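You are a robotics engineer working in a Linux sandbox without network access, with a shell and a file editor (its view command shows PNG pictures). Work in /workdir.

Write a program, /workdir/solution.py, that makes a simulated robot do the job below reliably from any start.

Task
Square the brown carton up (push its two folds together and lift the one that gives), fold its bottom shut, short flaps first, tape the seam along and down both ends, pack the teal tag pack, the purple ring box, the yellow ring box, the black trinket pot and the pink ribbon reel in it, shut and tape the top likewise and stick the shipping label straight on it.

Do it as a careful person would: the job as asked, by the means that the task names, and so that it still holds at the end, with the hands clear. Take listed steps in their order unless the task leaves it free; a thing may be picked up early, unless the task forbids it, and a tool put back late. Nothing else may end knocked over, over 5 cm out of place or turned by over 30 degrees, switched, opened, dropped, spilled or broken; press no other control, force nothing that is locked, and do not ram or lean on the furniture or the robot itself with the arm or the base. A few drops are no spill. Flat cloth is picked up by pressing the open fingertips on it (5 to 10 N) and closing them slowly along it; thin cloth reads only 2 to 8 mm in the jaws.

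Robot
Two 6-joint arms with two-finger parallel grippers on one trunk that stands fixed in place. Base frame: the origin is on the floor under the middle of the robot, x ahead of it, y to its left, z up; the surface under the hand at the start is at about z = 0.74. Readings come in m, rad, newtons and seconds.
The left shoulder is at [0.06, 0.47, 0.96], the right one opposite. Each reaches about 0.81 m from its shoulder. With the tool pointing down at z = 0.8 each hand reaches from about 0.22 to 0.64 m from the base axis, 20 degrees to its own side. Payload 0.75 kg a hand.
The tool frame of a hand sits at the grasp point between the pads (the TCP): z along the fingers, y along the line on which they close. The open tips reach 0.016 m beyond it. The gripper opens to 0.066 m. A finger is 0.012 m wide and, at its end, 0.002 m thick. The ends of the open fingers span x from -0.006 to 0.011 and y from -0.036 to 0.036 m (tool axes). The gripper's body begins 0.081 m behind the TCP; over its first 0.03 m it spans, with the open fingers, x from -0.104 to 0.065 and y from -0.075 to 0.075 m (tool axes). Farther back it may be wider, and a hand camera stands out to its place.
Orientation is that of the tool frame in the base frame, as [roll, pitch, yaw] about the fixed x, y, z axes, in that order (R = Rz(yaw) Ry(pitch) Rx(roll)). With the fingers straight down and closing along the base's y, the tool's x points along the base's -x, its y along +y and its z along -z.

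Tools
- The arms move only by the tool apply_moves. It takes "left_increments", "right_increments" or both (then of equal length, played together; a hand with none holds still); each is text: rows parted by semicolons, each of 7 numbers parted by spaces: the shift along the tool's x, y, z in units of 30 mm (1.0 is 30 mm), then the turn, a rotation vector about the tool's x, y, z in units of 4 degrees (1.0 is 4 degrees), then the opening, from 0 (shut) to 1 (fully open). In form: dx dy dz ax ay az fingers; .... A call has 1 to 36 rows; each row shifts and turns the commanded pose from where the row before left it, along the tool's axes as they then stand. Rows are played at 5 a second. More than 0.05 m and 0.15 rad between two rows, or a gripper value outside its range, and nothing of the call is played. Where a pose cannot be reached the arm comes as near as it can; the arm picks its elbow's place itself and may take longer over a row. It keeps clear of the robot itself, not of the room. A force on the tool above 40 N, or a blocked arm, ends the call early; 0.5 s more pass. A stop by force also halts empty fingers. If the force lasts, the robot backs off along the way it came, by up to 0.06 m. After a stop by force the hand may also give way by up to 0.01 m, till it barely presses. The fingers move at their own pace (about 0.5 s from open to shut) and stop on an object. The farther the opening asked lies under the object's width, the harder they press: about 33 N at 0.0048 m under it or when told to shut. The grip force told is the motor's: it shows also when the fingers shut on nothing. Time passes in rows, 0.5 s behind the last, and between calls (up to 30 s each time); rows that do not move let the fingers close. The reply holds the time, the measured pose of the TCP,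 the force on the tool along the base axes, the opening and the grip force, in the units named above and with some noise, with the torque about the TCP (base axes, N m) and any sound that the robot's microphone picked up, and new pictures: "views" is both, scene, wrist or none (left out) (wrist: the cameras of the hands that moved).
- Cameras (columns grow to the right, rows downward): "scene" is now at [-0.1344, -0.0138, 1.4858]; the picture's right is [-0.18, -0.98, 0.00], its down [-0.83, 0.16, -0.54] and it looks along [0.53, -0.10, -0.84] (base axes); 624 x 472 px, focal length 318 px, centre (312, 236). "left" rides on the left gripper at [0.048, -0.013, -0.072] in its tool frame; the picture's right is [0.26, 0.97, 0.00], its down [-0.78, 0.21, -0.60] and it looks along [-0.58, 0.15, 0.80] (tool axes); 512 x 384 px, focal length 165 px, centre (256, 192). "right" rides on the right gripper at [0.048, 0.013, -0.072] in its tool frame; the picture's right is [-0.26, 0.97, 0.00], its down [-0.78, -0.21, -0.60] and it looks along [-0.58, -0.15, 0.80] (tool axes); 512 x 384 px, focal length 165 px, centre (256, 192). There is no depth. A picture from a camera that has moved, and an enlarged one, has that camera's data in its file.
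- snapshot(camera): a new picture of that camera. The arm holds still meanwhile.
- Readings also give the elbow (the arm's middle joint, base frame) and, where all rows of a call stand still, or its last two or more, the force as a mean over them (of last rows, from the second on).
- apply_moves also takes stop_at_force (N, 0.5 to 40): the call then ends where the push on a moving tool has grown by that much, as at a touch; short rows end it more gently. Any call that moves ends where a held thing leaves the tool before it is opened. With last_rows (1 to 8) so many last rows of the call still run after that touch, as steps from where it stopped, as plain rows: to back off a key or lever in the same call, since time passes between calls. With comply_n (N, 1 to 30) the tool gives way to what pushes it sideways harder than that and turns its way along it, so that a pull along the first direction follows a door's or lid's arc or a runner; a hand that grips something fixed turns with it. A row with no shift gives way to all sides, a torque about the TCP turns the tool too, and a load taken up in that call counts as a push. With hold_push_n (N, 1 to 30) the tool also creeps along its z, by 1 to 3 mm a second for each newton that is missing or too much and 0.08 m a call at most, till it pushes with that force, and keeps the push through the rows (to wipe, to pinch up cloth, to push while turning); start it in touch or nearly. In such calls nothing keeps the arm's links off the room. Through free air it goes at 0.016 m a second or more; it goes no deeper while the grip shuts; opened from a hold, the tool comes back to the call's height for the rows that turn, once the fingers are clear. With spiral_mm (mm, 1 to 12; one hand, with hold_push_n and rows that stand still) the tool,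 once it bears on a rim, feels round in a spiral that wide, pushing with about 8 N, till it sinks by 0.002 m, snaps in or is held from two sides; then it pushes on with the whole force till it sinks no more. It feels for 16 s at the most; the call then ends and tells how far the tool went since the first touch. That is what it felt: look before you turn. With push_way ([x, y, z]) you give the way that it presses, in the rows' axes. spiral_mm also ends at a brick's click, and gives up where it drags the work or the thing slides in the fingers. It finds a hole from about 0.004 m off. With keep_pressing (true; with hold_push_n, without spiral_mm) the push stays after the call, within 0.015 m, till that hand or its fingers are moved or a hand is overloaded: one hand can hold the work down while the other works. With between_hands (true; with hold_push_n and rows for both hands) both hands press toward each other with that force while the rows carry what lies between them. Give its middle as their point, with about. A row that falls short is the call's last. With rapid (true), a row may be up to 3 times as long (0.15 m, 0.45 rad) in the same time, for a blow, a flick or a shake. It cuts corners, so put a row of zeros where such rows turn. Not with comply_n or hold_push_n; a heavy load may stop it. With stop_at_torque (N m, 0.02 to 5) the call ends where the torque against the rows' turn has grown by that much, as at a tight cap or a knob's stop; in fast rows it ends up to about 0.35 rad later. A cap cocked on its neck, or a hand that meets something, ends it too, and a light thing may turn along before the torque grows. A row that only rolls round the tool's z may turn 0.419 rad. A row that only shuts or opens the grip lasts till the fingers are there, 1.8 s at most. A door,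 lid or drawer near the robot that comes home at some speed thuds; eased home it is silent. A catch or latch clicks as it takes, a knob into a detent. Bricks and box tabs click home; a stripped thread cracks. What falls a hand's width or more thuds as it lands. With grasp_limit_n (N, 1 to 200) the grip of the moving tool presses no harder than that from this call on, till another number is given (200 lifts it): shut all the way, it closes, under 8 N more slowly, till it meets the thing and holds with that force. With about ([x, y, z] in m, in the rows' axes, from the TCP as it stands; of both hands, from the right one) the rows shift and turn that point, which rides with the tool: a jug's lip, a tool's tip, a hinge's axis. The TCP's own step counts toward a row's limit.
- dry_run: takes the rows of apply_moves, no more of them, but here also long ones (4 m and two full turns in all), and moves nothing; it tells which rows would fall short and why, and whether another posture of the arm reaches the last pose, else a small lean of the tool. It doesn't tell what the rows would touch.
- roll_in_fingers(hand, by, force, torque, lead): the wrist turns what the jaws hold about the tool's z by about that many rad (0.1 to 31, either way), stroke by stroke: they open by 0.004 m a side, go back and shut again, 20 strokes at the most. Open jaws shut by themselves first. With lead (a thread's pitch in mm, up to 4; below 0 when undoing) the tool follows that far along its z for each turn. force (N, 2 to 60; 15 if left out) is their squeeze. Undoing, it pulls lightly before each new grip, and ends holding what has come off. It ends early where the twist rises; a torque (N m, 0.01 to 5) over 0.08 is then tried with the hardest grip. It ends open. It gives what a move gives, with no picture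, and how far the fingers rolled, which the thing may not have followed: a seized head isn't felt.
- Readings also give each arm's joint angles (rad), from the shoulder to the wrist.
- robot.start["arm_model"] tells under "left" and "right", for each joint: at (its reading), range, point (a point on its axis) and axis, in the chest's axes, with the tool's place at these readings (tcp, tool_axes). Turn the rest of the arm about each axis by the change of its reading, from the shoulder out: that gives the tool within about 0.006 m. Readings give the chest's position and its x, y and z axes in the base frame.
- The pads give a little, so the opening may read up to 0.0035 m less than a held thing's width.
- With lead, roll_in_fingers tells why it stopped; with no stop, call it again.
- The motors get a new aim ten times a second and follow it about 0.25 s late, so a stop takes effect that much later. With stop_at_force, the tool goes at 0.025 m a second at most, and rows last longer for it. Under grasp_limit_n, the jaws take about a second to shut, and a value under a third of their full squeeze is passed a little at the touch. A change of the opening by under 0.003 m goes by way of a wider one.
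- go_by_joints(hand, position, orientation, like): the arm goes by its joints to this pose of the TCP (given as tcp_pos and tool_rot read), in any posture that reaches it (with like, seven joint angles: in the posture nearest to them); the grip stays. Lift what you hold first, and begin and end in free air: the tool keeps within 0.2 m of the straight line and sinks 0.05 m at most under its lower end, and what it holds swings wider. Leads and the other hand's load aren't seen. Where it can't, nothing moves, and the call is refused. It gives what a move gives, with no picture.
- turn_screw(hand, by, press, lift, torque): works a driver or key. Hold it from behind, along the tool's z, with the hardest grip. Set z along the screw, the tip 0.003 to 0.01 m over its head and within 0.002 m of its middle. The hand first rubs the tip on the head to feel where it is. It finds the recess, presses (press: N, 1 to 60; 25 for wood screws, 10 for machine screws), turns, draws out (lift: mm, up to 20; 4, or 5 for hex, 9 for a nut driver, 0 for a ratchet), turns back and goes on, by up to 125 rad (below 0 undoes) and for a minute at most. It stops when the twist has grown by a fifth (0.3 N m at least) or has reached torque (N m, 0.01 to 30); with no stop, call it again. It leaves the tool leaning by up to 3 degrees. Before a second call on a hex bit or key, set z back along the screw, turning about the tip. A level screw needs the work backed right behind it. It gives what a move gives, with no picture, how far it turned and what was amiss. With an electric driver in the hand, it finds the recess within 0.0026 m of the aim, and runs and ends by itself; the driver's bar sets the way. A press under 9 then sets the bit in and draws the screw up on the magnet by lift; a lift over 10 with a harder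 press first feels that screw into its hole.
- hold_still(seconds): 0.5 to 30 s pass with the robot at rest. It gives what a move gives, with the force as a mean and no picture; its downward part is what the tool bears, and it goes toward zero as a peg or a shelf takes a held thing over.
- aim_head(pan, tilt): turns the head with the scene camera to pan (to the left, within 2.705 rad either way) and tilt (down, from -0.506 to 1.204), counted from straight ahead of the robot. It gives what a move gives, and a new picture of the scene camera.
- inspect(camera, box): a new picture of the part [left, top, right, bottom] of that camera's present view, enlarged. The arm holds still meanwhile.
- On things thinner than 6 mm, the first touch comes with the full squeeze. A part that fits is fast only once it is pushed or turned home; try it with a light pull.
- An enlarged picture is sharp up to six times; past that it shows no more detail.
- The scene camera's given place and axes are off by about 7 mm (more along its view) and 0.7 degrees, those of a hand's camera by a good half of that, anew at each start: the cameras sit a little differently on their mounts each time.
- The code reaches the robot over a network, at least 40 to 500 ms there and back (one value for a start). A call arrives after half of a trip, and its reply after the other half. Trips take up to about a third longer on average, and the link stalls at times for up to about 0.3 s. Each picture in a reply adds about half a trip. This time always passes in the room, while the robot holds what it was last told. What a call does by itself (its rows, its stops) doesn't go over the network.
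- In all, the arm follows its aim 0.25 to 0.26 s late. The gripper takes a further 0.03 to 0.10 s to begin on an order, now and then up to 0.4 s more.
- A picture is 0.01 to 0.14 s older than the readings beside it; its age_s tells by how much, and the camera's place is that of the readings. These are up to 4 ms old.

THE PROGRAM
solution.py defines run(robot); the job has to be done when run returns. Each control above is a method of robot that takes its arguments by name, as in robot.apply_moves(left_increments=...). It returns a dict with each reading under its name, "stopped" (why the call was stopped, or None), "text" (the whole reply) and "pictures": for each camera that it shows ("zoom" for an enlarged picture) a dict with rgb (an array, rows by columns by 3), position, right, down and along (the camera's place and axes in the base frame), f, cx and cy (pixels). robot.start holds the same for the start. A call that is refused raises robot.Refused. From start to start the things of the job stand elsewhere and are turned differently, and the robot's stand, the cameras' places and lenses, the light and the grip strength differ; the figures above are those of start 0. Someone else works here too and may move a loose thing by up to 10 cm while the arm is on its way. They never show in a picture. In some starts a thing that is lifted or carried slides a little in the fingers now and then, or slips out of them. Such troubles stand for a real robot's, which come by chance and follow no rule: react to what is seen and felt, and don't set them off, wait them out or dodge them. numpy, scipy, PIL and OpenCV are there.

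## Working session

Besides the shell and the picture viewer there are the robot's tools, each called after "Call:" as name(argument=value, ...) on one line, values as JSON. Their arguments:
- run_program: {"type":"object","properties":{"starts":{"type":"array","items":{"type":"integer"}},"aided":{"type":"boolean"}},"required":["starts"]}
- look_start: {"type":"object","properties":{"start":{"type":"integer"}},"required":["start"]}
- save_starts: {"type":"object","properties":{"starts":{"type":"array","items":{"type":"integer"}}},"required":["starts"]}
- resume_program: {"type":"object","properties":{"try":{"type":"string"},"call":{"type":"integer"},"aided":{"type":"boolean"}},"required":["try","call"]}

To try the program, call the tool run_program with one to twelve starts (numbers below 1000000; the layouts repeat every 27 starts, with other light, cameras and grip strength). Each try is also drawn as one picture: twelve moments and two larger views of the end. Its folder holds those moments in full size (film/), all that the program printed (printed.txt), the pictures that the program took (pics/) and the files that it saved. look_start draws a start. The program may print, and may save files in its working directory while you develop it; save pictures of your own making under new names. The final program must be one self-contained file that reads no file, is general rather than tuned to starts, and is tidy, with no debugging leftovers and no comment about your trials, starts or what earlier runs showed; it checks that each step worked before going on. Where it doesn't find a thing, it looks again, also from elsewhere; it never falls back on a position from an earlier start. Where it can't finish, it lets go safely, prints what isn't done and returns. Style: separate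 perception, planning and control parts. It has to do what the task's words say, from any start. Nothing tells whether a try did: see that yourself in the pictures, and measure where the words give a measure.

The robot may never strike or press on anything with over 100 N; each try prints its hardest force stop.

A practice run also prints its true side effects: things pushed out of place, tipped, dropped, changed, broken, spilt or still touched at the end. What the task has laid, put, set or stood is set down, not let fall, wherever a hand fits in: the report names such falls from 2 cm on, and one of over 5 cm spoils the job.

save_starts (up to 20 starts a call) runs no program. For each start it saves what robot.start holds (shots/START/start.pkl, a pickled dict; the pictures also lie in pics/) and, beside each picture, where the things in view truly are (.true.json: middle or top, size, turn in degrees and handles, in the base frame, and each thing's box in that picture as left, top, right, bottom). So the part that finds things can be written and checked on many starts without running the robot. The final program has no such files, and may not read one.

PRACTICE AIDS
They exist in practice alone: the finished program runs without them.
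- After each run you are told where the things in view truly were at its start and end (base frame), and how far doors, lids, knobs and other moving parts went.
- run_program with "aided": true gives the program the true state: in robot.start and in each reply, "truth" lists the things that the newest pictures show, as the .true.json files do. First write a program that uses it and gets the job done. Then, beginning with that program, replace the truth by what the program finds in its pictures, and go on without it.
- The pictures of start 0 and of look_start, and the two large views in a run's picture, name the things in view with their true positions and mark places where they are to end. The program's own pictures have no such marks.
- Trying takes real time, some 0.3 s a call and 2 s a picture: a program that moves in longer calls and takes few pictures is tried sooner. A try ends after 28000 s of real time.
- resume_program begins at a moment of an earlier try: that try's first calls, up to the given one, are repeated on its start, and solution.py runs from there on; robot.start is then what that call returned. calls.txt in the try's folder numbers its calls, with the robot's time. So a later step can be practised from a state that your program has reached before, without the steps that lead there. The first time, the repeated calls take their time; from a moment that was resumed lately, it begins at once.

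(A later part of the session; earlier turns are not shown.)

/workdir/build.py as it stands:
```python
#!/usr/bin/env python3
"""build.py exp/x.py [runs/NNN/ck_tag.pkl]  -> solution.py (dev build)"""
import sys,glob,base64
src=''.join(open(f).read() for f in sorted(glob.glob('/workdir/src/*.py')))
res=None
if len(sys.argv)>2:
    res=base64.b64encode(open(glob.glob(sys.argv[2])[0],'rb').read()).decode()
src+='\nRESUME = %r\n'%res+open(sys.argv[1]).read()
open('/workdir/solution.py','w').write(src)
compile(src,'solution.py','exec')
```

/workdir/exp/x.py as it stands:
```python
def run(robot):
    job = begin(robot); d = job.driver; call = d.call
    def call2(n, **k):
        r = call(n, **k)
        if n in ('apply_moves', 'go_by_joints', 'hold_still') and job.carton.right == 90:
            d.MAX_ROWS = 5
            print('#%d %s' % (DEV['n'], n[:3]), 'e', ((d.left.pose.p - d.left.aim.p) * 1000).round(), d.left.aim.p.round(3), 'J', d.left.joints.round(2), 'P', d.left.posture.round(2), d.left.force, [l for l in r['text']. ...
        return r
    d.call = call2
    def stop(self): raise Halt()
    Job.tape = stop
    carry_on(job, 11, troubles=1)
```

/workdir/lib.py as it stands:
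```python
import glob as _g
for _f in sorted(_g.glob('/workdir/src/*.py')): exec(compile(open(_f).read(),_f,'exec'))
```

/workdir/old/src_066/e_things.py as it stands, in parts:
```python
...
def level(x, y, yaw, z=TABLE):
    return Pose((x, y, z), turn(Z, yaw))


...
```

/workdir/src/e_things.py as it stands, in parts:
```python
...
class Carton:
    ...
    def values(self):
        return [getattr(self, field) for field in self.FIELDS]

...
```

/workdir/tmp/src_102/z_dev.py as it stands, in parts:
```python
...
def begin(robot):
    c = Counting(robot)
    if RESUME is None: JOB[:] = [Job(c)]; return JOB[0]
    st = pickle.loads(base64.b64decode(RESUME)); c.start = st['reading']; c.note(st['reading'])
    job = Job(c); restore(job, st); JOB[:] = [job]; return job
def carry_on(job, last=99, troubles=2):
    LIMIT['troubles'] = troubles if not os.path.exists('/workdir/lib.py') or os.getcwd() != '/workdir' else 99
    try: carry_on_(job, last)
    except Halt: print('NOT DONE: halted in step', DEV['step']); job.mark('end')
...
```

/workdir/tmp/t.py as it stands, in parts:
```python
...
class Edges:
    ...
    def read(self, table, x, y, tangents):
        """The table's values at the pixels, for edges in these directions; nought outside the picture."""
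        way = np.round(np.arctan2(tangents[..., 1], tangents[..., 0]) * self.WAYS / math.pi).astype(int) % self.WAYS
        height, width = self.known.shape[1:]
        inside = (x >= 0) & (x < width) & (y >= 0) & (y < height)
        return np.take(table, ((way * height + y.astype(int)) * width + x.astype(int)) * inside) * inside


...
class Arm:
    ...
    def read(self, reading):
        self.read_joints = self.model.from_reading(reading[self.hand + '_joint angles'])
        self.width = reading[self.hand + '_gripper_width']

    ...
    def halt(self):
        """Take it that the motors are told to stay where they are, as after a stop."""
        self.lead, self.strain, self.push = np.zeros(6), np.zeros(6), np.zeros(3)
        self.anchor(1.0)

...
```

```bash
cd /workdir && cat runs/105_start108/log.txt | grep -v TEXT | cut -c1-220; cat > exp/sync_pack.py <<'EOF'
def run(robot):
    job = begin(robot)
    job.driver.reading = robot.start
    for arm in job.driver.arms.values():
        arm.read(robot.start); arm.halt(); arm.opening = arm.width
    job.carton = CARTON(job)
    job.goods['teal tag pack'] = level(0.31, -0.08, 0); job.fumbled = {'teal tag pack'}
    DEV['step'] = 6
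    carry_on(job, 13, troubles=5)
EOF
sed -n '/def turn_over/,/def spread_short/p' src/p_job.py; sed -n '/^class Carton/,/def figure/p' src/e_things.py
```

```text
  SEE upended 0.362 -0.112 -1 sh88 fl [51 77 50 89] q0.64 | err [ 2. -3. -0.] bw=92 bbf=50 rbf=89 rw=88
== step 3 call 139 t 386 
  fallen [ 0.47 -0.63  0.81 -0.03  3.2 ] [ 0.47 -0.63  0.82 -0.04  3.21] 29 0.38
  fallen [ 0.46 -0.64  0.77  0.01 -0.  ] [ 0.46 -0.64  0.77  0.01 -0.  ] 78 0.59
  fallen [ 0.46 -0.64  0.77  0.   -0.01] [ 0.46 -0.64  0.77  0.   -0.01] 76 0.59
  fallen [ 0.46 -0.64  0.77  0.   -0.01] [ 0.46 -0.64  0.77  0.   -0.01] 79 0.59
  stow 0.011 44 {'name': 'red tape gun', 'centre': [0.52, -0.556, 0.769], 'size': [0.307, 0.125, 0.058], 'yaw': 45.0, 'tilt': 0, 'foot_top_z': [0.74, 0.798], 'handles': [[0.466, -0.634, 0.769]]}
  tape [ 0.542 -0.527  0.74 ] 44 q0.61 c0.37 err [ 1. -1.]
  tape [ 0.461 -0.621  0.74 ] 43 q0.18 c0.14 err [-79. -96.]
  tape [ 0.538 -0.523  0.74 ] 45 q0.47 c0.19 err [-2.  2.]
  [gun down] r e[1. 0. 2.] F[-4.  1.  1.] w21.8 bw=92 bbf=50
True
    def turn_over(self):
        if not self.stow_gun():
            return False
        shut = self.carton.sealed()
        stances = [shut.but(stance='upended'), shut.but(stance='on end'), Carton('upright', shut.x, shut.y, shut.yaw)]
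        carton = self.see_carton(*(other for other in stances if other.stance != shut.stance))
        if carton.stance != 'on end':  # either way up it has the same outline, but only its bottom is taped
            top = stances[0].at(carton.place).mouth
            stance = stances[0 if tape_share(self.eyes.zoom(top.p, 0.13), top, 'seam') > 0.55 else 2]
            if stance.stance != carton.stance:
                self.carton = stance.at(carton.place)
                carton = self.see_carton()
        if carton.stance == 'upright':
            return True
        if carton.stance == 'upended':
            self.carry(stances[1], 0 * Z, -50, 60, 0.06)
        else:
            self.carry(stances[2], vec(-0.025, 0, 0.03), -65, 52, 0.03)
        return False

    def carry(self, goal, spot, pitch, lean, lift):
        """Clasp the carton at a spot off its middle and set it on the closing place, pitched away to its next stance if the goal has that."""
        d, goal = self.driver, goal.at(self.places.closing[goal.stance])
        start, end = (Pose(carton.walls.p, carton.place.R) for carton in (self.carton, goal))
        swing = 0 if goal.stance == self.carton.stance else 90

        def hands(frame, share, gap=0.0):
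            return both(lambda hand: clasp(frame @ Pose(turn(Y, rad(share * swing)) @ spot), hand, pitch + share * swing, gap, lean))

        def aloft(share):
            between = start.toward(end, share)
            return hands(Pose((*between.p[:2], start.p[2] + lift), between.R), share)

        beside = hands(start, 0, 0.04)
        way = both(lambda hand: [aloft(share)[hand] for share in np.linspace(0, 1, 7)])
        d.glide(both(lambda hand: [ARMS[hand].start_for([beside[hand].shifted(up * (Z + 0.5 * SIDE[hand] * Y)), *way[hand]]) for up in (0.1, 0)]),
                opening=OPEN)
        self.confirm_carton()
        press = both(lambda hand: -7 * SIDE[hand] * start.R[:, 1])
        d.go(hands(start, 0, 0.012))
        d.move(hands(start, 0), speed=0.04)
        d.move(hands(start, 0), push=press, rest=1)
        d.move(aloft(0), push=press, speed=0.08)
        d.move(way, push=press)
        self.carton = goal
        d.move(hands(end.shifted(0.002 * Z), 1), push=press, speed=0.06, rest=1)
        d.go(hands(end, 1, 0.03), speed=0.08)
        d.go({hand: pose.shifted(0.12 * Z) for hand, pose in hands(end, 1, 0.05).items()})
        self.clear_off()

    def open_top(self):
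        carton = self.see_carton()
        if max(carton.near, carton.far) > -15 and carton.is_at(self.closing, 0.025, 8):
            self.spread_short_flaps()
        elif max(carton.near, carton.far) > -15:
            self.pinch()
            self.set_down(self.closing, 0.006)
        elif max(carton.left, carton.right) > -38:
            self.pinch()
            self.splay(self.places.packing, left=106)
        else:
            return True
        return False

    def spread_short_flaps(self):
class Carton:
    """The carton as it is seen or expected.

    It is lying (on its front wall, whose middle is at x, y; the yaw points to the right fold), upended (standing on
    its top flaps), on end or upright; the yaw is then that of the seam. The shear is the angle between its walls,
    and the upper flaps count from straight, inward positive, both in degrees. Lying, the far flap is the upper left one.
    """

    HEIGHTS = {'upended': 0.1205, 'on end': 0.1135, 'upright': 0.049}  # of the walls' middle
    FIELDS = ('x', 'y', 'yaw', 'shear', 'left', 'near', 'right', 'far')

    def __init__(self, stance, x, y, yaw, shear=90, left=0, near=0, right=0, far=0, taped=False):
        self.stance, self.x, self.y, self.yaw, self.shear = stance, x, y, yaw, shear
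        self.left, self.near, self.right, self.far, self.taped = left, near, right, far, taped

    def but(self, values=(), **changes):
        return Carton(**{**vars(self), **dict(zip(self.FIELDS, values)), **changes})

    def sealed(self):
        return self.but(left=90, near=95, right=90, far=95, taped=True)

    def at(self, place):
        return self.but(x=place.p[0], y=place.p[1], yaw=place.yaw)

    @property
    def values(self):
        return [getattr(self, field) for field in self.FIELDS]

    @property
    def place(self):
        return level(self.x, self.y, self.yaw)

    @property
    def walls(self):
        """The frame amid the walls, with x along the seam and z toward the flaps that are being worked on."""
        if self.stance == 'lying':
            middle = (HALF_WIDTH * cos(self.shear), 0, CARD + HALF_WIDTH * sin(self.shear))
            return self.place @ Pose(middle, np.column_stack([-X, -Z, -Y]))
        return self.place @ Pose(self.HEIGHTS[self.stance] * Z, turn(Y, rad(90 if self.stance == 'on end' else 0)))

    @property
    def mouth(self):
        return self.walls @ MOUTH

    @property
    def figure(self):
```

```bash
cd /workdir && sed -i "s/CARTON(job)/Carton('upright', 0, 0, 0, left=-45, near=-28, right=-50, far=-32).at(job.places.packing)/; s/carry_on(job, 13/carry_on(job, 10/" exp/sync_pack.py && ./build.py exp/sync_pack.py runs/104_start102/ck_*end.pkl
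```

```text
(no output)
```

Call:
resume_program(try="102_start102", call=405, aided=true)

```text
start 102: the program ran to its end; ended at 1122 s after 140 calls; force stops 0; side effects: none; picture: runs/106_start102/film.png
truly, at the start (base frame, m): brown carton middle [0.405, -0.078, 0.742], turned -82.0 degrees; teal tag pack middle [0.54, 0.162, 0.76], turned -90.0 degrees; brown carton inside top [0.365, -0.083, 0.818], turned -82.0 degrees; purple ring box middle [0.369, 0.212, 0.768], turned -90.0 degrees; yellow ring box middle [0.369, 0.112, 0.768], turned -90.0 degrees; black trinket pot middle [0.456, 0.212, 0.771], turned -90.0 degrees; pink ribbon reel middle [0.456, 0.112, 0.761], turned -90.0 degrees; shipping label middle [0.638, 0.165, 0.815], turned -86.0 degrees; black work board middle [0.454, 0.162, 0.744], turned -90.0 degrees; brown carton front bottom flap middle [0.321, -0.089, 0.742], turned to 0.0 degrees (shut 90.0, open 0.0); brown carton left bottom flap middle [0.321, -0.054, 0.748], turned to 0.0 degrees (shut 90.0, open 0.0); brown carton back bottom flap middle [0.342, -0.238, 0.751], turned to 0.0 degrees (shut 90.0, open 0.0); brown carton left wall middle [0.4, -0.043, 0.748], turned to 2.0 degrees (shut 90.0, open 0.0); brown carton back wall middle [0.425, -0.226, 0.751], turned to 178.0 degrees (shut 90.0, open 0.0); yellow t-shirt middle [0.635, 0.35, 0.773]; brown carton left top flap middle [0.479, -0.032, 0.748], turned to 0.0 degrees (shut 90.0, open 0.0)
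truly, at the end (base frame, m): brown carton middle [0.352, -0.178, 0.787], turned 5.0 degrees; teal tag pack middle [0.362, -0.219, 0.766], turned 91.0 degrees; brown carton inside top [0.359, -0.255, 0.748], turned 5.0 degrees; purple ring box middle [0.3, -0.217, 0.767], turned -82.0 degrees; yellow ring box middle [0.311, -0.296, 0.768], turned -85.0 degrees; black trinket pot middle [0.412, -0.21, 0.77], turned -89.0 degrees; pink ribbon reel middle [0.405, -0.29, 0.761], turned -89.0 degrees; shipping label middle [0.638, 0.165, 0.815], turned -86.0 degrees; brown carton back top flap middle [0.369, -0.362, 0.855], turned to -56.1 degrees (shut 90.0, open 0.0); brown carton left top flap middle [0.23, -0.266, 0.863], turned to -27.3 degrees (shut 90.0, open 0.0); brown carton back wall middle [0.366, -0.331, 0.788], turned to 90.2 degrees (shut 90.0, open 0.0); brown carton left wall middle [0.247, -0.265, 0.788], turned to 89.8 degrees (shut 90.0, open 0.0); brown carton left bottom flap middle [0.286, -0.261, 0.746], turned to 89.8 degrees (shut 90.0, open 0.0); brown carton back bottom flap middle [0.363, -0.293, 0.742], turned to 89.8 degrees (shut 90.0, open 0.0); brown carton right top flap middle [0.491, -0.242, 0.861], turned to -33.6 degrees (shut 90.0, open 0.0); brown carton front top flap middle [0.349, -0.149, 0.858], turned to -49.8 degrees (shut 90.0, open 0.0)
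truly, parts that move: brown carton front bottom flap turns from 90 (shut) to 0 (open) degrees: 0 at the start, -68.2 to 90.5 on the way, 90.1 at the end; brown carton left bottom flap turns from 90 (shut) to 0 (open) degrees: 0 at the start, -44.2 to 120.6 on the way, 89.8 at the end; brown carton back bottom flap turns from 90 (shut) to 0 (open) degrees: 0 at the start, -97.5 to 90.3 on the way, 89.8 at the end; brown carton left wall turns from 90 (shut) to 0 (open) degrees: 2 at the start, 2 to 135 on the way, 89.8 at the end; brown carton back wall turns from 90 (shut) to 0 (open) degrees: 178 at the start, 45 to 178 on the way, 90.2 at the end; brown carton left top flap turns from 90 (shut) to 0 (open) degrees: 0 at the start, -56.3 to 0 on the way, -27.3 at the end; brown carton back top flap turns from 90 (shut) to 0 (open) degrees: 0 at the start, -102.4 to 2.4 on the way, -56.1 at the end; brown carton front top flap turns from 90 (shut) to 0 (open) degrees: 0 at the start, -100.3 to 13.4 on the way, -49.8 at the end
ALL DONE
```

```bash
cd /workdir && grep -v TEXT runs/106_start102/log.txt | grep "down\|Trying\|teal" | cut -c1-160 | head -40; ./final.py; cp solution.py tmp/final_107.py; rm -rf tmp/src_107; cp -r src tmp/src_107
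```

```text
  teal [ 0.309 -0.093  0.74 ] -2 q0.46 c0.10 err [ 7. -5.]
  teal [ 0.308 -0.092  0.74 ] 0 q0.64 c0.14 err [ 6. -4.]
  teal [ 0.308 -0.092  0.74 ] 0 q0.64 c0.14 err [ 6. -4.]
  teal [ 0.308 -0.092  0.74 ] 0 q0.63 c0.15 err [ 6. -4.]
  teal [ 0.308 -0.092  0.74 ] 0 q0.63 c0.14 err [ 6. -4.]
  teal [ 0.307 -0.094  0.74 ] 1 q0.64 c0.00 err [ 5. -6.]
  down [ 0. -0. -2.]
  teal [ 0.366 -0.224  0.748] 0 q0.55 c0.00 err [ 3. -5.]
  down [-2.  1. -1.]
  down [-0. -1. -1.]
  down [-1. -1.  1.]
  down [ 1. -0. -1.]
  down [-1.  0. -2.]
  down [ 2.  0. -0.]
  down [-0.  2. -3.]
  down [-0.  0. -2.]
undefined set()
used once ['__add__', '__matmul__', '__repr__']
2658 lines; longest 165 [1053, 1054, 1057, 1256, 1919, 1921, 1964, 1971, 2103, 2118, 2342, 2356, 2630]
```

Call:
run_program(starts=[101,109,111,112,113,114,115,116,117,118,119,120])

```text
start 101: the program ran to its end; ended at 437 s after 182 calls; force stops 0; side effects: none; picture: runs/107_start101/film.png
truly, at the start (base frame, m): teal tag pack middle [0.357, 0.171, 0.76], turned 0.0 degrees; brown carton inside top [0.386, -0.208, 0.818], turned -84.0 degrees; purple ring box middle [0.308, 0.0, 0.768], turned 0.0 degrees; yellow ring box middle [0.408, 0.0, 0.768], turned 0.0 degrees; black trinket pot middle [0.308, 0.087, 0.771], turned 0.0 degrees; pink ribbon reel middle [0.408, 0.087, 0.761], turned 0.0 degrees; shipping label middle [0.589, 0.022, 0.815], turned -64.0 degrees; brown carton back bottom flap middle [0.358, -0.362, 0.751], turned to 0.0 degrees (shut 90.0, open 0.0); brown carton back wall middle [0.441, -0.353, 0.751], turned to 178.0 degrees (shut 90.0, open 0.0); black work board middle [0.358, 0.085, 0.744], turned 0.0 degrees; brown carton back top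 flap middle [0.525, -0.344, 0.751], turned to 0.0 degrees (shut 90.0, open 0.0); brown carton front bottom flap middle [0.342, -0.212, 0.742], turned to 0.0 degrees (shut 90.0, open 0.0); brown carton left bottom flap middle [0.343, -0.177, 0.748], turned to 0.0 degrees (shut 90.0, open 0.0); brown carton left wall middle [0.422, -0.169, 0.748], turned to 2.0 degrees (shut 90.0, open 0.0); brown carton front top flap middle [0.509, -0.195, 0.742], turned to 0.0 degrees (shut 90.0, open 0.0); brown carton left top flap middle [0.502, -0.16, 0.748], turned to 0.0 degrees (shut 90.0, open 0.0)
truly, at the end (base frame, m): brown carton middle [0.449, -0.185, 0.742], turned -81.0 degrees; teal tag pack middle [0.357, 0.171, 0.76], turned 0.0 degrees; brown carton inside top [0.41, -0.192, 0.818], turned -81.0 degrees; purple ring box middle [0.308, 0.0, 0.768], turned 0.0 degrees; yellow ring box middle [0.408, 0.0, 0.768], turned 0.0 degrees; black trinket pot middle [0.308, 0.087, 0.771], turned 0.0 degrees; pink ribbon reel middle [0.408, 0.087, 0.761], turned 0.0 degrees; shipping label middle [0.589, 0.022, 0.815], turned -64.0 degrees; brown carton back bottom flap middle [0.39, -0.347, 0.751], turned to 0.0 degrees (shut 90.0, open 0.0); red tape gun middle [0.476, -0.575, 0.769], turned 8.0 degrees; brown carton back wall middle [0.472, -0.333, 0.751], turned to 178.0 degrees (shut 90.0, open 0.0)
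truly, parts that move: brown carton back bottom flap turns from 90 (shut) to 0 (open) degrees: 0 at the start, 0 to 0 on the way, 0 at the end; brown carton back wall turns from 90 (shut) to 0 (open) degrees: 178 at the start, 178 to 178 on the way, 178 at the end; brown carton back top flap turns from 90 (shut) to 0 (open) degrees: 0 at the start, 0 to 0 on the way, 0 at the end; brown carton front bottom flap turns from 90 (shut) to 0 (open) degrees: 0 at the start, 0 to 0.1 on the way, 0.1 at the end; brown carton left bottom flap turns from 90 (shut) to 0 (open) degrees: 0 at the start, -46.7 to 0 on the way, -21.9 at the end; brown carton left wall turns from 90 (shut) to 0 (open) degrees: 2 at the start, 2 to 2 on the way, 2 at the end; brown carton front top flap turns from 90 (shut) to 0 (open) degrees: 0 at the start, 0 to 0.1 on the way, 0.1 at the end; brown carton left top flap turns from 90 (shut) to 0 (open) degrees: 0 at the start, 0 to 0 on the way, 0 at the end
Trying again, as the left hand cannot reach [ 0.303 -0.149  0.772] pointing [ 0.6  -0.24 -0.77].
Trying again, as the left hand cannot reach [ 0.303 -0.15   0.781] pointing [ 0.6  -0.23 -0.77].
Trying again, as the left hand cannot reach [ 0.303 -0.15   0.78 ] pointing [ 0.6  -0.23 -0.77].
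Trying again, as the left hand cannot reach [ 0.303 -0.15   0.78 ] pointing [ 0.6  -0.23 -0.77].
Trying again, as the left hand cannot reach [ 0.304 -0.15   0.78 ] pointing [ 0.6  -0.23 -0.77].
Trying again, as the left hand cannot reach [ 0.303 -0.15   0.772] pointing [ 0.6  -0.24 -0.77].
Trying again, as the left hand cannot reach [ 0.303 -0.15   0.78 ] pointing [ 0.6  -0.23 -0.77].
Trying again, as the left hand cannot reach [ 0.303 -0.149  0.779] pointing [ 0.6  -0.23 -0.77].
Trying again, as the left hand cannot reach [ 0.304 -0.15   0.781] pointing [ 0.6  -0.23 -0.77].
Trying again, as the left hand cannot reach [ 0.304 -0.15   0.78 ] pointing [ 0.6  -0.23 -0.77].
Trying again, as the left hand cannot reach [ 0.304 -0.15   0.78 ] pointing [ 0.6  -0.23 -0.77].
Not done: square the carton up; shut and tape the bottom; turn the carton over; open the top; pack the teal tag pack; pack the purple ring box; pack the yellow ring box; pack the black trinket pot; pack the pink ribbon reel; shut and tape the top; stick the label on; put the tape gun back.

start 109: the program ran to its end; ended at 1362 s after 687 calls; force stops 0; side effects: none; picture: runs/107_start109/film.png
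truly, at the start (base frame, m): teal tag pack middle [0.533, 0.158, 0.76], turned -90.0 degrees; brown carton inside top [0.406, -0.13, 0.818], turned -62.0 degrees; purple ring box middle [0.362, 0.207, 0.768], turned -90.0 degrees; yellow ring box middle [0.362, 0.107, 0.768], turned -90.0 degrees; black trinket pot middle [0.449, 0.208, 0.771], turned -90.0 degrees; pink ribbon reel middle [0.449, 0.108, 0.761], turned -90.0 degrees; shipping label middle [0.657, 0.11, 0.815], turned -68.0 degrees; brown carton left bottom flap middle [0.354, -0.118, 0.748], turned to 0.0 degrees (shut 90.0, open 0.0); brown carton front bottom flap middle [0.367, -0.151, 0.742], turned to 0.0 degrees (shut 90.0, open 0.0); brown carton left wall middle [0.424, -0.08, 0.748], turned to 2.0 degrees (shut 90.0, open 0.0); brown carton left top flap middle [0.495, -0.043, 0.748], turned to 0.0 degrees (shut 90.0, open 0.0); brown carton back bottom flap middle [0.437, -0.283, 0.751], turned to 0.0 degrees (shut 90.0, open 0.0); brown carton back wall middle [0.511, -0.244, 0.751], turned to 178.0 degrees (shut 90.0, open 0.0)
truly, at the end (base frame, m): brown carton middle [0.375, -0.031, 0.787], turned -3.0 degrees; brown carton inside top [0.37, -0.108, 0.748], turned -3.0 degrees; pink ribbon reel middle [0.415, -0.151, 0.76], turned -97.0 degrees; shipping label middle [0.371, -0.081, 0.835], turned -93.0 degrees; brown carton back wall middle [0.372, -0.185, 0.787], turned to 92.6 degrees (shut 90.0, open 0.0); red tape gun middle [0.534, -0.437, 0.769], turned -4.0 degrees; brown carton back top flap middle [0.375, -0.147, 0.833], turned to 90.0 degrees (shut 90.0, open 0.0)
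truly, parts that move: brown carton left bottom flap turns from 90 (shut) to 0 (open) degrees: 0 at the start, -48 to 118.9 on the way, 89.7 at the end; brown carton front bottom flap turns from 90 (shut) to 0 (open) degrees: 0 at the start, -70.6 to 90.5 on the way, 90 at the end; brown carton left wall turns from 90 (shut) to 0 (open) degrees: 2 at the start, 2 to 135 on the way, 87.4 at the end; brown carton left top flap turns from 90 (shut) to 0 (open) degrees: 0 at the start, -55.6 to 115.1 on the way, 90 at the end; brown carton back bottom flap turns from 90 (shut) to 0 (open) degrees: 0 at the start, -97.3 to 90.3 on the way, 90 at the end; brown carton back wall turns from 90 (shut) to 0 (open) degrees: 178 at the start, 45 to 178 on the way, 92.6 at the end; brown carton back top flap turns from 90 (shut) to 0 (open) degrees: 0 at the start, -99.4 to 90.3 on the way, 90 at the end; brown carton front top flap turns from 90 (shut) to 0 (open) degrees: 0 at the start, -102.4 to 90.3 on the way, 90.3 at the end
Trying again, as the yellow ring box is no longer where it was seen.
The label lies 0 degrees askew, 4 mm from its spot.
The carton is packed, taped and labelled.

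start 111: the program ran to its end; ended at 1369 s after 691 calls; force stops 0; side effects: none; picture: runs/107_start111/film.png
truly, at the start (base frame, m): brown carton middle [0.469, -0.17, 0.742], turned -78.0 degrees; teal tag pack middle [0.344, 0.036, 0.76], turned -179.0 degrees; brown carton inside top [0.43, -0.178, 0.818], turned -78.0 degrees; purple ring box middle [0.39, 0.208, 0.768], turned -179.0 degrees; yellow ring box middle [0.29, 0.206, 0.768], turned -179.0 degrees; black trinket pot middle [0.392, 0.121, 0.771], turned -179.0 degrees; pink ribbon reel middle [0.292, 0.119, 0.761], turned -179.0 degrees; shipping label middle [0.584, 0.111, 0.815], turned -96.0 degrees; black work board middle [0.342, 0.122, 0.744], turned -179.0 degrees; brown carton left bottom flap middle [0.383, -0.152, 0.748], turned to 0.0 degrees (shut 90.0, open 0.0); brown carton front bottom flap middle [0.387, -0.187, 0.742], turned to 0.0 degrees (shut 90.0, open 0.0); brown carton left wall middle [0.461, -0.135, 0.748], turned to 2.0 degrees (shut 90.0, open 0.0); brown carton back bottom flap middle [0.418, -0.334, 0.751], turned to 0.0 degrees (shut 90.0, open 0.0); brown carton left top flap middle [0.54, -0.119, 0.748], turned to 0.0 degrees (shut 90.0, open 0.0); label feeder middle [0.61, 0.108, 0.777], turned -96.0 degrees; brown carton front top flap middle [0.551, -0.152, 0.742], turned to 0.0 degrees (shut 90.0, open 0.0)
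truly, at the end (base frame, m): brown carton middle [0.385, -0.03, 0.787], turned -4.0 degrees; brown carton inside top [0.379, -0.106, 0.748], turned -4.0 degrees; pink ribbon reel middle [0.423, -0.145, 0.76], turned 175.0 degrees; shipping label middle [0.382, -0.077, 0.835], turned -94.0 degrees; red tape gun middle [0.475, -0.518, 0.769], turned 3.0 degrees; brown carton back wall middle [0.378, -0.183, 0.787], turned to 91.9 degrees (shut 90.0, open 0.0); brown carton back top flap middle [0.381, -0.145, 0.833], turned to 90.0 degrees (shut 90.0, open 0.0)
truly, parts that move: brown carton left bottom flap turns from 90 (shut) to 0 (open) degrees: 0 at the start, -44.3 to 121.2 on the way, 89.7 at the end; brown carton front bottom flap turns from 90 (shut) to 0 (open) degrees: 0 at the start, -70.1 to 90.3 on the way, 90 at the end; brown carton left wall turns from 90 (shut) to 0 (open) degrees: 2 at the start, 2 to 135 on the way, 88.1 at the end; brown carton back bottom flap turns from 90 (shut) to 0 (open) degrees: 0 at the start, -96.7 to 90.3 on the way, 90 at the end; brown carton left top flap turns from 90 (shut) to 0 (open) degrees: 0 at the start, -60.2 to 116.7 on the way, 89.9 at the end; brown carton front top flap turns from 90 (shut) to 0 (open) degrees: 0 at the start, -102 to 90.5 on the way, 90.2 at the end; brown carton back wall turns from 90 (shut) to 0 (open) degrees: 178 at the start, 45 to 178 on the way, 91.9 at the end; brown carton back top flap turns from 90 (shut) to 0 (open) degrees: 0 at the start, -99.6 to 90.3 on the way, 90 at the end
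The label lies 1 degrees askew, 2 mm from its spot.
The carton is packed, taped and labelled.

start 112: the program ran to its end; ended at 1327 s after 674 calls; force stops 0; side effects: none; picture: runs/107_start112/film.png
truly, at the start (base frame, m): brown carton middle [0.434, -0.064, 0.742], turned -61.0 degrees; teal tag pack middle [0.496, 0.209, 0.76], turned -91.0 degrees; brown carton inside top [0.4, -0.083, 0.818], turned -61.0 degrees; purple ring box middle [0.326, 0.261, 0.768], turned -91.0 degrees; yellow ring box middle [0.324, 0.161, 0.768], turned -91.0 degrees; black trinket pot middle [0.413, 0.26, 0.771], turned -91.0 degrees; pink ribbon reel middle [0.411, 0.16, 0.761], turned -91.0 degrees; shipping label middle [0.644, 0.182, 0.815], turned -69.0 degrees; brown carton left bottom flap middle [0.347, -0.072, 0.748], turned to 0.0 degrees (shut 90.0, open 0.0); brown carton front bottom flap middle [0.361, -0.105, 0.742], turned to 0.0 degrees (shut 90.0, open 0.0); brown carton left wall middle [0.417, -0.033, 0.748], turned to 2.0 degrees (shut 90.0, open 0.0); brown carton left top flap middle [0.487, 0.006, 0.748], turned to 0.0 degrees (shut 90.0, open 0.0); black work board middle [0.41, 0.21, 0.744], turned -91.0 degrees; brown carton back bottom flap middle [0.435, -0.235, 0.751], turned to 0.0 degrees (shut 90.0, open 0.0); brown carton front top flap middle [0.507, -0.023, 0.742], turned to 0.0 degrees (shut 90.0, open 0.0); brown carton back wall middle [0.508, -0.194, 0.751], turned to 178.0 degrees (shut 90.0, open 0.0)
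truly, at the end (base frame, m): brown carton middle [0.387, -0.031, 0.787], turned -3.0 degrees; brown carton inside top [0.383, -0.107, 0.748], turned -3.0 degrees; pink ribbon reel middle [0.429, -0.15, 0.76], turned -93.0 degrees; shipping label middle [0.387, -0.078, 0.835], turned -93.0 degrees; red tape gun middle [0.481, -0.44, 0.769], turned 2.0 degrees; brown carton back wall middle [0.385, -0.184, 0.787], turned to 92.6 degrees (shut 90.0, open 0.0)
truly, parts that move: brown carton left bottom flap turns from 90 (shut) to 0 (open) degrees: 0 at the start, -44 to 119.6 on the way, 89.7 at the end; brown carton front bottom flap turns from 90 (shut) to 0 (open) degrees: 0 at the start, -70.9 to 90.7 on the way, 90 at the end; brown carton left wall turns from 90 (shut) to 0 (open) degrees: 2 at the start, 2 to 135 on the way, 87.4 at the end; brown carton left top flap turns from 90 (shut) to 0 (open) degrees: 0 at the start, -60.3 to 118.9 on the way, 90 at the end; brown carton back bottom flap turns from 90 (shut) to 0 (open) degrees: 0 at the start, -94 to 90.4 on the way, 90 at the end; brown carton front top flap turns from 90 (shut) to 0 (open) degrees: 0 at the start, -100.9 to 90.6 on the way, 90.3 at the end; brown carton back wall turns from 90 (shut) to 0 (open) degrees: 178 at the start, 45 to 178 on the way, 92.6 at the end; brown carton back top flap turns from 90 (shut) to 0 (open) degrees: 0 at the start, -98.2 to 90.3 on the way, 89.9 at the end
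The label lies 0 degrees askew, 1 mm from its spot.
The carton is packed, taped and labelled.

start 113: the program ran to its end; ended at 1441 s after 672 calls; force stops 0; side effects: none; picture: runs/107_start113/film.png
truly, at the start (base frame, m): teal tag pack middle [0.49, 0.212, 0.76], turned -90.0 degrees; brown carton inside top [0.441, -0.024, 0.818], turned -119.0 degrees; purple ring box middle [0.319, 0.262, 0.768], turned -90.0 degrees; yellow ring box middle [0.319, 0.162, 0.768], turned -90.0 degrees; black trinket pot middle [0.406, 0.262, 0.771], turned -90.0 degrees; pink ribbon reel middle [0.406, 0.162, 0.761], turned -90.0 degrees; shipping label middle [0.597, 0.226, 0.815], turned -97.0 degrees; black work board middle [0.404, 0.212, 0.744], turned -90.0 degrees; brown carton back bottom flap middle [0.33, -0.134, 0.751], turned to 0.0 degrees (shut 90.0, open 0.0); brown carton front bottom flap middle [0.402, -0.003, 0.742], turned to 0.0 degrees (shut 90.0, open 0.0); brown carton left bottom flap middle [0.422, 0.026, 0.748], turned to 0.0 degrees (shut 90.0, open 0.0); brown carton back wall middle [0.404, -0.174, 0.751], turned to 178.0 degrees (shut 90.0, open 0.0); label feeder middle [0.623, 0.223, 0.777], turned -97.0 degrees; brown carton left wall middle [0.492, -0.012, 0.748], turned to 2.0 degrees (shut 90.0, open 0.0); yellow t-shirt middle [0.586, 0.399, 0.773]; brown carton back top flap middle [0.477, -0.215, 0.751], turned to 0.0 degrees (shut 90.0, open 0.0)
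truly, at the end (base frame, m): brown carton middle [0.373, -0.024, 0.787], turned -1.0 degrees; brown carton inside top [0.372, -0.1, 0.748], turned -1.0 degrees; pink ribbon reel middle [0.423, -0.14, 0.76], turned -91.0 degrees; shipping label middle [0.375, -0.074, 0.835], turned -91.0 degrees; red tape gun middle [0.479, -0.444, 0.769], turned 1.0 degrees; brown carton back wall middle [0.377, -0.177, 0.787], turned to 92.5 degrees (shut 90.0, open 0.0)
truly, parts that move: brown carton back bottom flap turns from 90 (shut) to 0 (open) degrees: 0 at the start, -99.8 to 90.3 on the way, 90 at the end; brown carton front bottom flap turns from 90 (shut) to 0 (open) degrees: 0 at the start, -66.1 to 90.7 on the way, 90 at the end; brown carton left bottom flap turns from 90 (shut) to 0 (open) degrees: 0 at the start, -45.8 to 119.9 on the way, 89.7 at the end; brown carton back wall turns from 90 (shut) to 0 (open) degrees: 178 at the start, 45 to 178 on the way, 92.5 at the end; brown carton left wall turns from 90 (shut) to 0 (open) degrees: 2 at the start, 2 to 135 on the way, 87.5 at the end; brown carton back top flap turns from 90 (shut) to 0 (open) degrees: 0 at the start, -99.8 to 90.3 on the way, 90 at the end; brown carton front top flap turns from 90 (shut) to 0 (open) degrees: 0 at the start, -103.2 to 90.6 on the way, 90.3 at the end; brown carton left top flap turns from 90 (shut) to 0 (open) degrees: 0 at the start, -59.6 to 117.6 on the way, 89.9 at the end
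Trying again, as the purple ring box is no longer where it was seen.
The label lies 0 degrees askew, 3 mm from its spot.
The carton is packed, taped and labelled.

start 114: the program ran to its end; ended at 1271 s after 659 calls; force stops 0; side effects: none; picture: runs/107_start114/film.png
truly, at the start (base frame, m): teal tag pack middle [0.54, 0.162, 0.76], turned -90.0 degrees; brown carton inside top [0.43, -0.107, 0.818], turned -80.0 degrees; purple ring box middle [0.369, 0.212, 0.768], turned -90.0 degrees; yellow ring box middle [0.369, 0.112, 0.768], turned -90.0 degrees; black trinket pot middle [0.456, 0.212, 0.771], turned -90.0 degrees; pink ribbon reel middle [0.456, 0.112, 0.761], turned -90.0 degrees; shipping label middle [0.663, 0.187, 0.815], turned -96.0 degrees; brown carton left bottom flap middle [0.384, -0.079, 0.748], turned to 0.0 degrees (shut 90.0, open 0.0); brown carton front bottom flap middle [0.387, -0.114, 0.742], turned to 0.0 degrees (shut 90.0, open 0.0); black work board middle [0.454, 0.162, 0.744], turned -90.0 degrees; brown carton left wall middle [0.463, -0.065, 0.748], turned to 2.0 degrees (shut 90.0, open 0.0); brown carton back bottom flap middle [0.413, -0.262, 0.751], turned to 0.0 degrees (shut 90.0, open 0.0); brown carton back wall middle [0.495, -0.248, 0.751], turned to 178.0 degrees (shut 90.0, open 0.0); brown carton left top flap middle [0.542, -0.051, 0.748], turned to 0.0 degrees (shut 90.0, open 0.0); brown carton front top flap middle [0.552, -0.085, 0.742], turned to 0.0 degrees (shut 90.0, open 0.0); brown carton back top flap middle [0.578, -0.233, 0.751], turned to 0.0 degrees (shut 90.0, open 0.0)
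truly, at the end (base frame, m): brown carton middle [0.38, -0.027, 0.787], turned -2.0 degrees; brown carton inside top [0.377, -0.104, 0.748], turned -2.0 degrees; pink ribbon reel middle [0.423, -0.146, 0.76], turned -92.0 degrees; shipping label middle [0.38, -0.073, 0.835], turned -91.0 degrees; red tape gun middle [0.52, -0.495, 0.769], turned 2.0 degrees; brown carton back wall middle [0.38, -0.181, 0.787], turned to 92.6 degrees (shut 90.0, open 0.0)
truly, parts that move: brown carton left bottom flap turns from 90 (shut) to 0 (open) degrees: 0 at the start, -46.5 to 122.7 on the way, 89.7 at the end; brown carton front bottom flap turns from 90 (shut) to 0 (open) degrees: 0 at the start, -69.6 to 90.7 on the way, 90 at the end; brown carton left wall turns from 90 (shut) to 0 (open) degrees: 2 at the start, 2 to 135 on the way, 87.4 at the end; brown carton back bottom flap turns from 90 (shut) to 0 (open) degrees: 0 at the start, -97 to 90.3 on the way, 90 at the end; brown carton back wall turns from 90 (shut) to 0 (open) degrees: 178 at the start, 45 to 178 on the way, 92.6 at the end; brown carton left top flap turns from 90 (shut) to 0 (open) degrees: 0 at the start, -56.7 to 119.2 on the way, 90 at the end; brown carton front top flap turns from 90 (shut) to 0 (open) degrees: 0 at the start, -99.8 to 90.3 on the way, 90.3 at the end; brown carton back top flap turns from 90 (shut) to 0 (open) degrees: 0 at the start, -98.5 to 90.3 on the way, 89.9 at the end
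The label lies 1 degrees askew, 2 mm from its spot.
The carton is packed, taped and labelled.

start 115: the program ran to its end; ended at 1296 s after 650 calls; force stops 0; side effects: none; picture: runs/107_start115/film.png
truly, at the start (base frame, m): brown carton middle [0.419, -0.052, 0.742], turned -85.0 degrees; teal tag pack middle [0.54, 0.212, 0.76], turned -90.0 degrees; brown carton inside top [0.379, -0.055, 0.818], turned -85.0 degrees; purple ring box middle [0.369, 0.262, 0.768], turned -90.0 degrees; yellow ring box middle [0.369, 0.162, 0.768], turned -90.0 degrees; black trinket pot middle [0.456, 0.262, 0.771], turned -90.0 degrees; pink ribbon reel middle [0.456, 0.162, 0.761], turned -90.0 degrees; shipping label middle [0.66, 0.194, 0.815], turned -89.0 degrees; black work board middle [0.454, 0.212, 0.744], turned -90.0 degrees; brown carton front bottom flap middle [0.335, -0.058, 0.742], turned to 0.0 degrees (shut 90.0, open 0.0); brown carton back bottom flap middle [0.347, -0.208, 0.751], turned to 0.0 degrees (shut 90.0, open 0.0); brown carton left bottom flap middle [0.336, -0.023, 0.748], turned to 0.0 degrees (shut 90.0, open 0.0); brown carton back wall middle [0.431, -0.201, 0.751], turned to 178.0 degrees (shut 90.0, open 0.0); brown carton left wall middle [0.416, -0.017, 0.748], turned to 2.0 degrees (shut 90.0, open 0.0); brown carton front top flap middle [0.502, -0.045, 0.742], turned to 0.0 degrees (shut 90.0, open 0.0); brown carton back top flap middle [0.514, -0.194, 0.751], turned to 0.0 degrees (shut 90.0, open 0.0)
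truly, at the end (base frame, m): brown carton middle [0.381, -0.027, 0.787], turned -2.0 degrees; brown carton inside top [0.378, -0.104, 0.748], turned -2.0 degrees; pink ribbon reel middle [0.422, -0.144, 0.76], turned -98.0 degrees; shipping label middle [0.382, -0.076, 0.835], turned -91.0 degrees; brown carton back wall middle [0.383, -0.181, 0.787], turned to 92.6 degrees (shut 90.0, open 0.0); red tape gun middle [0.545, -0.415, 0.769], turned -2.0 degrees; brown carton back top flap middle [0.384, -0.142, 0.833], turned to 89.9 degrees (shut 90.0, open 0.0)
truly, parts that move: brown carton front bottom flap turns from 90 (shut) to 0 (open) degrees: 0 at the start, -67.6 to 90.6 on the way, 90 at the end; brown carton back bottom flap turns from 90 (shut) to 0 (open) degrees: 0 at the start, -97.4 to 90.3 on the way, 90 at the end; brown carton left bottom flap turns from 90 (shut) to 0 (open) degrees: 0 at the start, -46 to 121.7 on the way, 89.7 at the end; brown carton back wall turns from 90 (shut) to 0 (open) degrees: 178 at the start, 45 to 178 on the way, 92.6 at the end; brown carton left wall turns from 90 (shut) to 0 (open) degrees: 2 at the start, 2 to 135 on the way, 87.4 at the end; brown carton front top flap turns from 90 (shut) to 0 (open) degrees: 0 at the start, -102 to 90.7 on the way, 90.3 at the end; brown carton back top flap turns from 90 (shut) to 0 (open) degrees: 0 at the start, -99.5 to 90.3 on the way, 89.9 at the end; brown carton left top flap turns from 90 (shut) to 0 (open) degrees: 0 at the start, -60.4 to 115.9 on the way, 90 at the end
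The label lies 0 degrees askew, 1 mm from its spot.
The carton is packed, taped and labelled.

start 116: the program ran to its end; ended at 1542 s after 690 calls; force stops 0; side effects: none; picture: runs/107_start116/film.png
truly, at the start (base frame, m): brown carton middle [0.396, -0.107, 0.742], turned -109.0 degrees; teal tag pack middle [0.486, 0.209, 0.76], turned -91.0 degrees; brown carton inside top [0.359, -0.094, 0.818], turned -109.0 degrees; purple ring box middle [0.316, 0.263, 0.768], turned -91.0 degrees; yellow ring box middle [0.315, 0.163, 0.768], turned -91.0 degrees; black trinket pot middle [0.403, 0.261, 0.771], turned -91.0 degrees; pink ribbon reel middle [0.402, 0.161, 0.761], turned -91.0 degrees; shipping label middle [0.59, 0.169, 0.815], turned -91.0 degrees; black work board middle [0.4, 0.211, 0.744], turned -91.0 degrees; brown carton front bottom flap middle [0.317, -0.079, 0.742], turned to 0.0 degrees (shut 90.0, open 0.0); brown carton left bottom flap middle [0.332, -0.047, 0.748], turned to 0.0 degrees (shut 90.0, open 0.0); brown carton back bottom flap middle [0.268, -0.221, 0.751], turned to 0.0 degrees (shut 90.0, open 0.0); label feeder middle [0.616, 0.169, 0.777], turned -91.0 degrees; brown carton left wall middle [0.408, -0.074, 0.748], turned to 2.0 degrees (shut 90.0, open 0.0); brown carton back wall middle [0.347, -0.248, 0.751], turned to 178.0 degrees (shut 90.0, open 0.0); brown carton left top flap middle [0.483, -0.1, 0.748], turned to 0.0 degrees (shut 90.0, open 0.0)
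truly, at the end (base frame, m): brown carton middle [0.384, -0.024, 0.787], turned -2.0 degrees; brown carton inside top [0.381, -0.101, 0.748], turned -2.0 degrees; pink ribbon reel middle [0.427, -0.141, 0.76], turned -93.0 degrees; shipping label middle [0.382, -0.073, 0.835], turned -91.0 degrees; red tape gun middle [0.474, -0.446, 0.769], turned -1.0 degrees; brown carton back wall middle [0.384, -0.178, 0.787], turned to 92.4 degrees (shut 90.0, open 0.0); brown carton back top flap middle [0.386, -0.14, 0.833], turned to 89.8 degrees (shut 90.0, open 0.0)
truly, parts that move: brown carton front bottom flap turns from 90 (shut) to 0 (open) degrees: 0 at the start, -68.3 to 90.4 on the way, 90 at the end; brown carton left bottom flap turns from 90 (shut) to 0 (open) degrees: 0 at the start, -45.8 to 120.6 on the way, 89.7 at the end; brown carton back bottom flap turns from 90 (shut) to 0 (open) degrees: 0 at the start, -97.4 to 90.3 on the way, 90 at the end; brown carton left wall turns from 90 (shut) to 0 (open) degrees: 2 at the start, 2 to 135 on the way, 87.6 at the end; brown carton back wall turns from 90 (shut) to 0 (open) degrees: 178 at the start, 45 to 178 on the way, 92.4 at the end; brown carton left top flap turns from 90 (shut) to 0 (open) degrees: 0 at the start, -59.6 to 115.6 on the way, 89.9 at the end; brown carton front top flap turns from 90 (shut) to 0 (open) degrees: 0 at the start, -103.2 to 90.6 on the way, 90.2 at the end; brown carton back top flap turns from 90 (shut) to 0 (open) degrees: 0 at the start, -95.3 to 90.3 on the way, 89.8 at the end
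Trying again, as the yellow ring box is no longer where it was seen.
The label lies 1 degrees askew, 2 mm from its spot.
The carton is packed, taped and labelled.

start 117: the program ran to its end; ended at 1352 s after 699 calls; force stops 0; side effects: none; picture: runs/107_start117/film.png
truly, at the start (base frame, m): brown carton middle [0.412, -0.042, 0.742], turned -113.0 degrees; teal tag pack middle [0.49, 0.212, 0.76], turned -90.0 degrees; brown carton inside top [0.376, -0.026, 0.818], turned -113.0 degrees; purple ring box middle [0.319, 0.262, 0.768], turned -90.0 degrees; yellow ring box middle [0.319, 0.162, 0.768], turned -90.0 degrees; black trinket pot middle [0.406, 0.262, 0.771], turned -90.0 degrees; pink ribbon reel middle [0.406, 0.162, 0.761], turned -90.0 degrees; shipping label middle [0.637, 0.219, 0.815], turned -94.0 degrees; black work board middle [0.404, 0.212, 0.744], turned -90.0 degrees; yellow t-shirt middle [0.585, 0.4, 0.773]; brown carton back bottom flap middle [0.277, -0.147, 0.751], turned to 0.0 degrees (shut 90.0, open 0.0); brown carton back wall middle [0.354, -0.18, 0.751], turned to 178.0 degrees (shut 90.0, open 0.0); brown carton front bottom flap middle [0.335, -0.009, 0.742], turned to 0.0 degrees (shut 90.0, open 0.0); brown carton left bottom flap middle [0.352, 0.022, 0.748], turned to 0.0 degrees (shut 90.0, open 0.0); brown carton left wall middle [0.426, -0.009, 0.748], turned to 2.0 degrees (shut 90.0, open 0.0); brown carton back top flap middle [0.432, -0.212, 0.751], turned to 0.0 degrees (shut 90.0, open 0.0)
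truly, at the end (base frame, m): brown carton middle [0.385, -0.037, 0.787], turned -2.0 degrees; brown carton inside top [0.381, -0.114, 0.748], turned -2.0 degrees; pink ribbon reel middle [0.428, -0.157, 0.76], turned -91.0 degrees; shipping label middle [0.386, -0.086, 0.835], turned -92.0 degrees; red tape gun middle [0.5, -0.449, 0.769], turned -5.0 degrees; brown carton back wall middle [0.385, -0.191, 0.787], turned to 92.6 degrees (shut 90.0, open 0.0); brown carton back top flap middle [0.386, -0.153, 0.833], turned to 89.9 degrees (shut 90.0, open 0.0); black work board middle [0.404, 0.212, 0.744], turned -90.0 degrees
truly, parts that move: brown carton back bottom flap turns from 90 (shut) to 0 (open) degrees: 0 at the start, -93.9 to 90.3 on the way, 90 at the end; brown carton back wall turns from 90 (shut) to 0 (open) degrees: 178 at the start, 45 to 178 on the way, 92.6 at the end; brown carton front bottom flap turns from 90 (shut) to 0 (open) degrees: 0 at the start, -69.1 to 90.6 on the way, 90 at the end; brown carton left bottom flap turns from 90 (shut) to 0 (open) degrees: 0 at the start, -44.5 to 120.2 on the way, 89.7 at the end; brown carton left wall turns from 90 (shut) to 0 (open) degrees: 2 at the start, 2 to 135 on the way, 87.4 at the end; brown carton back top flap turns from 90 (shut) to 0 (open) degrees: 0 at the start, -96.7 to 90.3 on the way, 89.9 at the end; brown carton front top flap turns from 90 (shut) to 0 (open) degrees: 0 at the start, -99.4 to 90.6 on the way, 90.3 at the end; brown carton left top flap turns from 90 (shut) to 0 (open) degrees: 0 at the start, -61 to 118.7 on the way, 90 at the end
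Trying again, as the teal tag pack is no longer where it was seen.
Trying again, as a move ended early: stopped in row 8 (right hand): the held thing left the tool; the commanded pose is now the measured one.
The label lies 0 degrees askew, 1 mm from its spot.
The carton is packed, taped and labelled.

start 118: the program ran to its end; ended at 1442 s after 703 calls; force stops 0; side effects: none; picture: runs/107_start118/film.png
truly, at the start (base frame, m): brown carton middle [0.37, -0.15, 0.742], turned -64.0 degrees; teal tag pack middle [0.326, 0.082, 0.76], turned 176.0 degrees; brown carton inside top [0.334, -0.168, 0.818], turned -64.0 degrees; purple ring box middle [0.388, 0.249, 0.768], turned 176.0 degrees; yellow ring box middle [0.288, 0.256, 0.768], turned 176.0 degrees; black trinket pot middle [0.381, 0.162, 0.771], turned 176.0 degrees; pink ribbon reel middle [0.282, 0.169, 0.761], turned 176.0 degrees; shipping label middle [0.57, 0.075, 0.815], turned -117.0 degrees; black work board middle [0.332, 0.168, 0.744], turned 176.0 degrees; brown carton left bottom flap middle [0.282, -0.154, 0.748], turned to 0.0 degrees (shut 90.0, open 0.0); brown carton left wall middle [0.354, -0.119, 0.748], turned to 2.0 degrees (shut 90.0, open 0.0); brown carton front bottom flap middle [0.294, -0.187, 0.742], turned to 0.0 degrees (shut 90.0, open 0.0); yellow t-shirt middle [0.536, 0.249, 0.773]; brown carton left top flap middle [0.426, -0.084, 0.748], turned to 0.0 degrees (shut 90.0, open 0.0); brown carton front top flap middle [0.445, -0.113, 0.742], turned to 0.0 degrees (shut 90.0, open 0.0); brown carton back bottom flap middle [0.36, -0.322, 0.751], turned to 0.0 degrees (shut 90.0, open 0.0)
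truly, at the end (base frame, m): brown carton middle [0.386, -0.033, 0.787], turned -3.0 degrees; teal tag pack middle [0.388, -0.083, 0.756], turned 87.0 degrees; pink ribbon reel middle [0.429, -0.15, 0.76], turned 169.0 degrees; shipping label middle [0.57, 0.075, 0.815], turned -117.0 degrees; brown carton back top flap middle [0.387, -0.157, 0.858], turned to 49.5 degrees (shut 90.0, open 0.0); brown carton back wall middle [0.386, -0.186, 0.787], turned to 92.5 degrees (shut 90.0, open 0.0)
truly, parts that move: brown carton left bottom flap turns from 90 (shut) to 0 (open) degrees: 0 at the start, -44.5 to 120.5 on the way, 89.7 at the end; brown carton left wall turns from 90 (shut) to 0 (open) degrees: 2 at the start, 2 to 135 on the way, 87.5 at the end; brown carton front bottom flap turns from 90 (shut) to 0 (open) degrees: 0 at the start, -70.9 to 90.6 on the way, 90 at the end; brown carton left top flap turns from 90 (shut) to 0 (open) degrees: 0 at the start, -58.5 to 116.5 on the way, 88.7 at the end; brown carton front top flap turns from 90 (shut) to 0 (open) degrees: 0 at the start, -102.3 to 90.3 on the way, 48.5 at the end; brown carton back bottom flap turns from 90 (shut) to 0 (open) degrees: 0 at the start, -97.9 to 90.3 on the way, 90 at the end; brown carton back top flap turns from 90 (shut) to 0 (open) degrees: 0 at the start, -99.8 to 90.3 on the way, 49.5 at the end; brown carton back wall turns from 90 (shut) to 0 (open) degrees: 178 at the start, 45 to 178 on the way, 92.5 at the end
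Trying again, as a move ended early: stopped in row 26 (right hand): the held thing left the tool; the commanded pose is now the measured one.
Trying again, as a move ended early: stopped in row 21 (right hand): the held thing left the tool; the commanded pose is now the measured one.
Trying again, as the tape gun is not to be seen.
Trying again, as the tape gun is not to be seen.
Trying again, as the tape gun is not to be seen.
Trying again, as the tape gun is not to be seen.
Trying again, as the tape gun is not to be seen.
Trying again, as the tape gun is not to be seen.
Trying again, as the tape gun is not to be seen.
Trying again, as the tape gun is not to be seen.
Trying again, as the tape gun is not to be seen.
Trying again, as the tape gun is not to be seen.
Trying again, as the tape gun is not to be seen.
Trying again, as the tape gun is not to be seen.
Trying again, as the tape gun is not to be seen.
Trying again, as the tape gun is not to be seen.
Not done: shut and tape the top; stick the label on; put the tape gun back.

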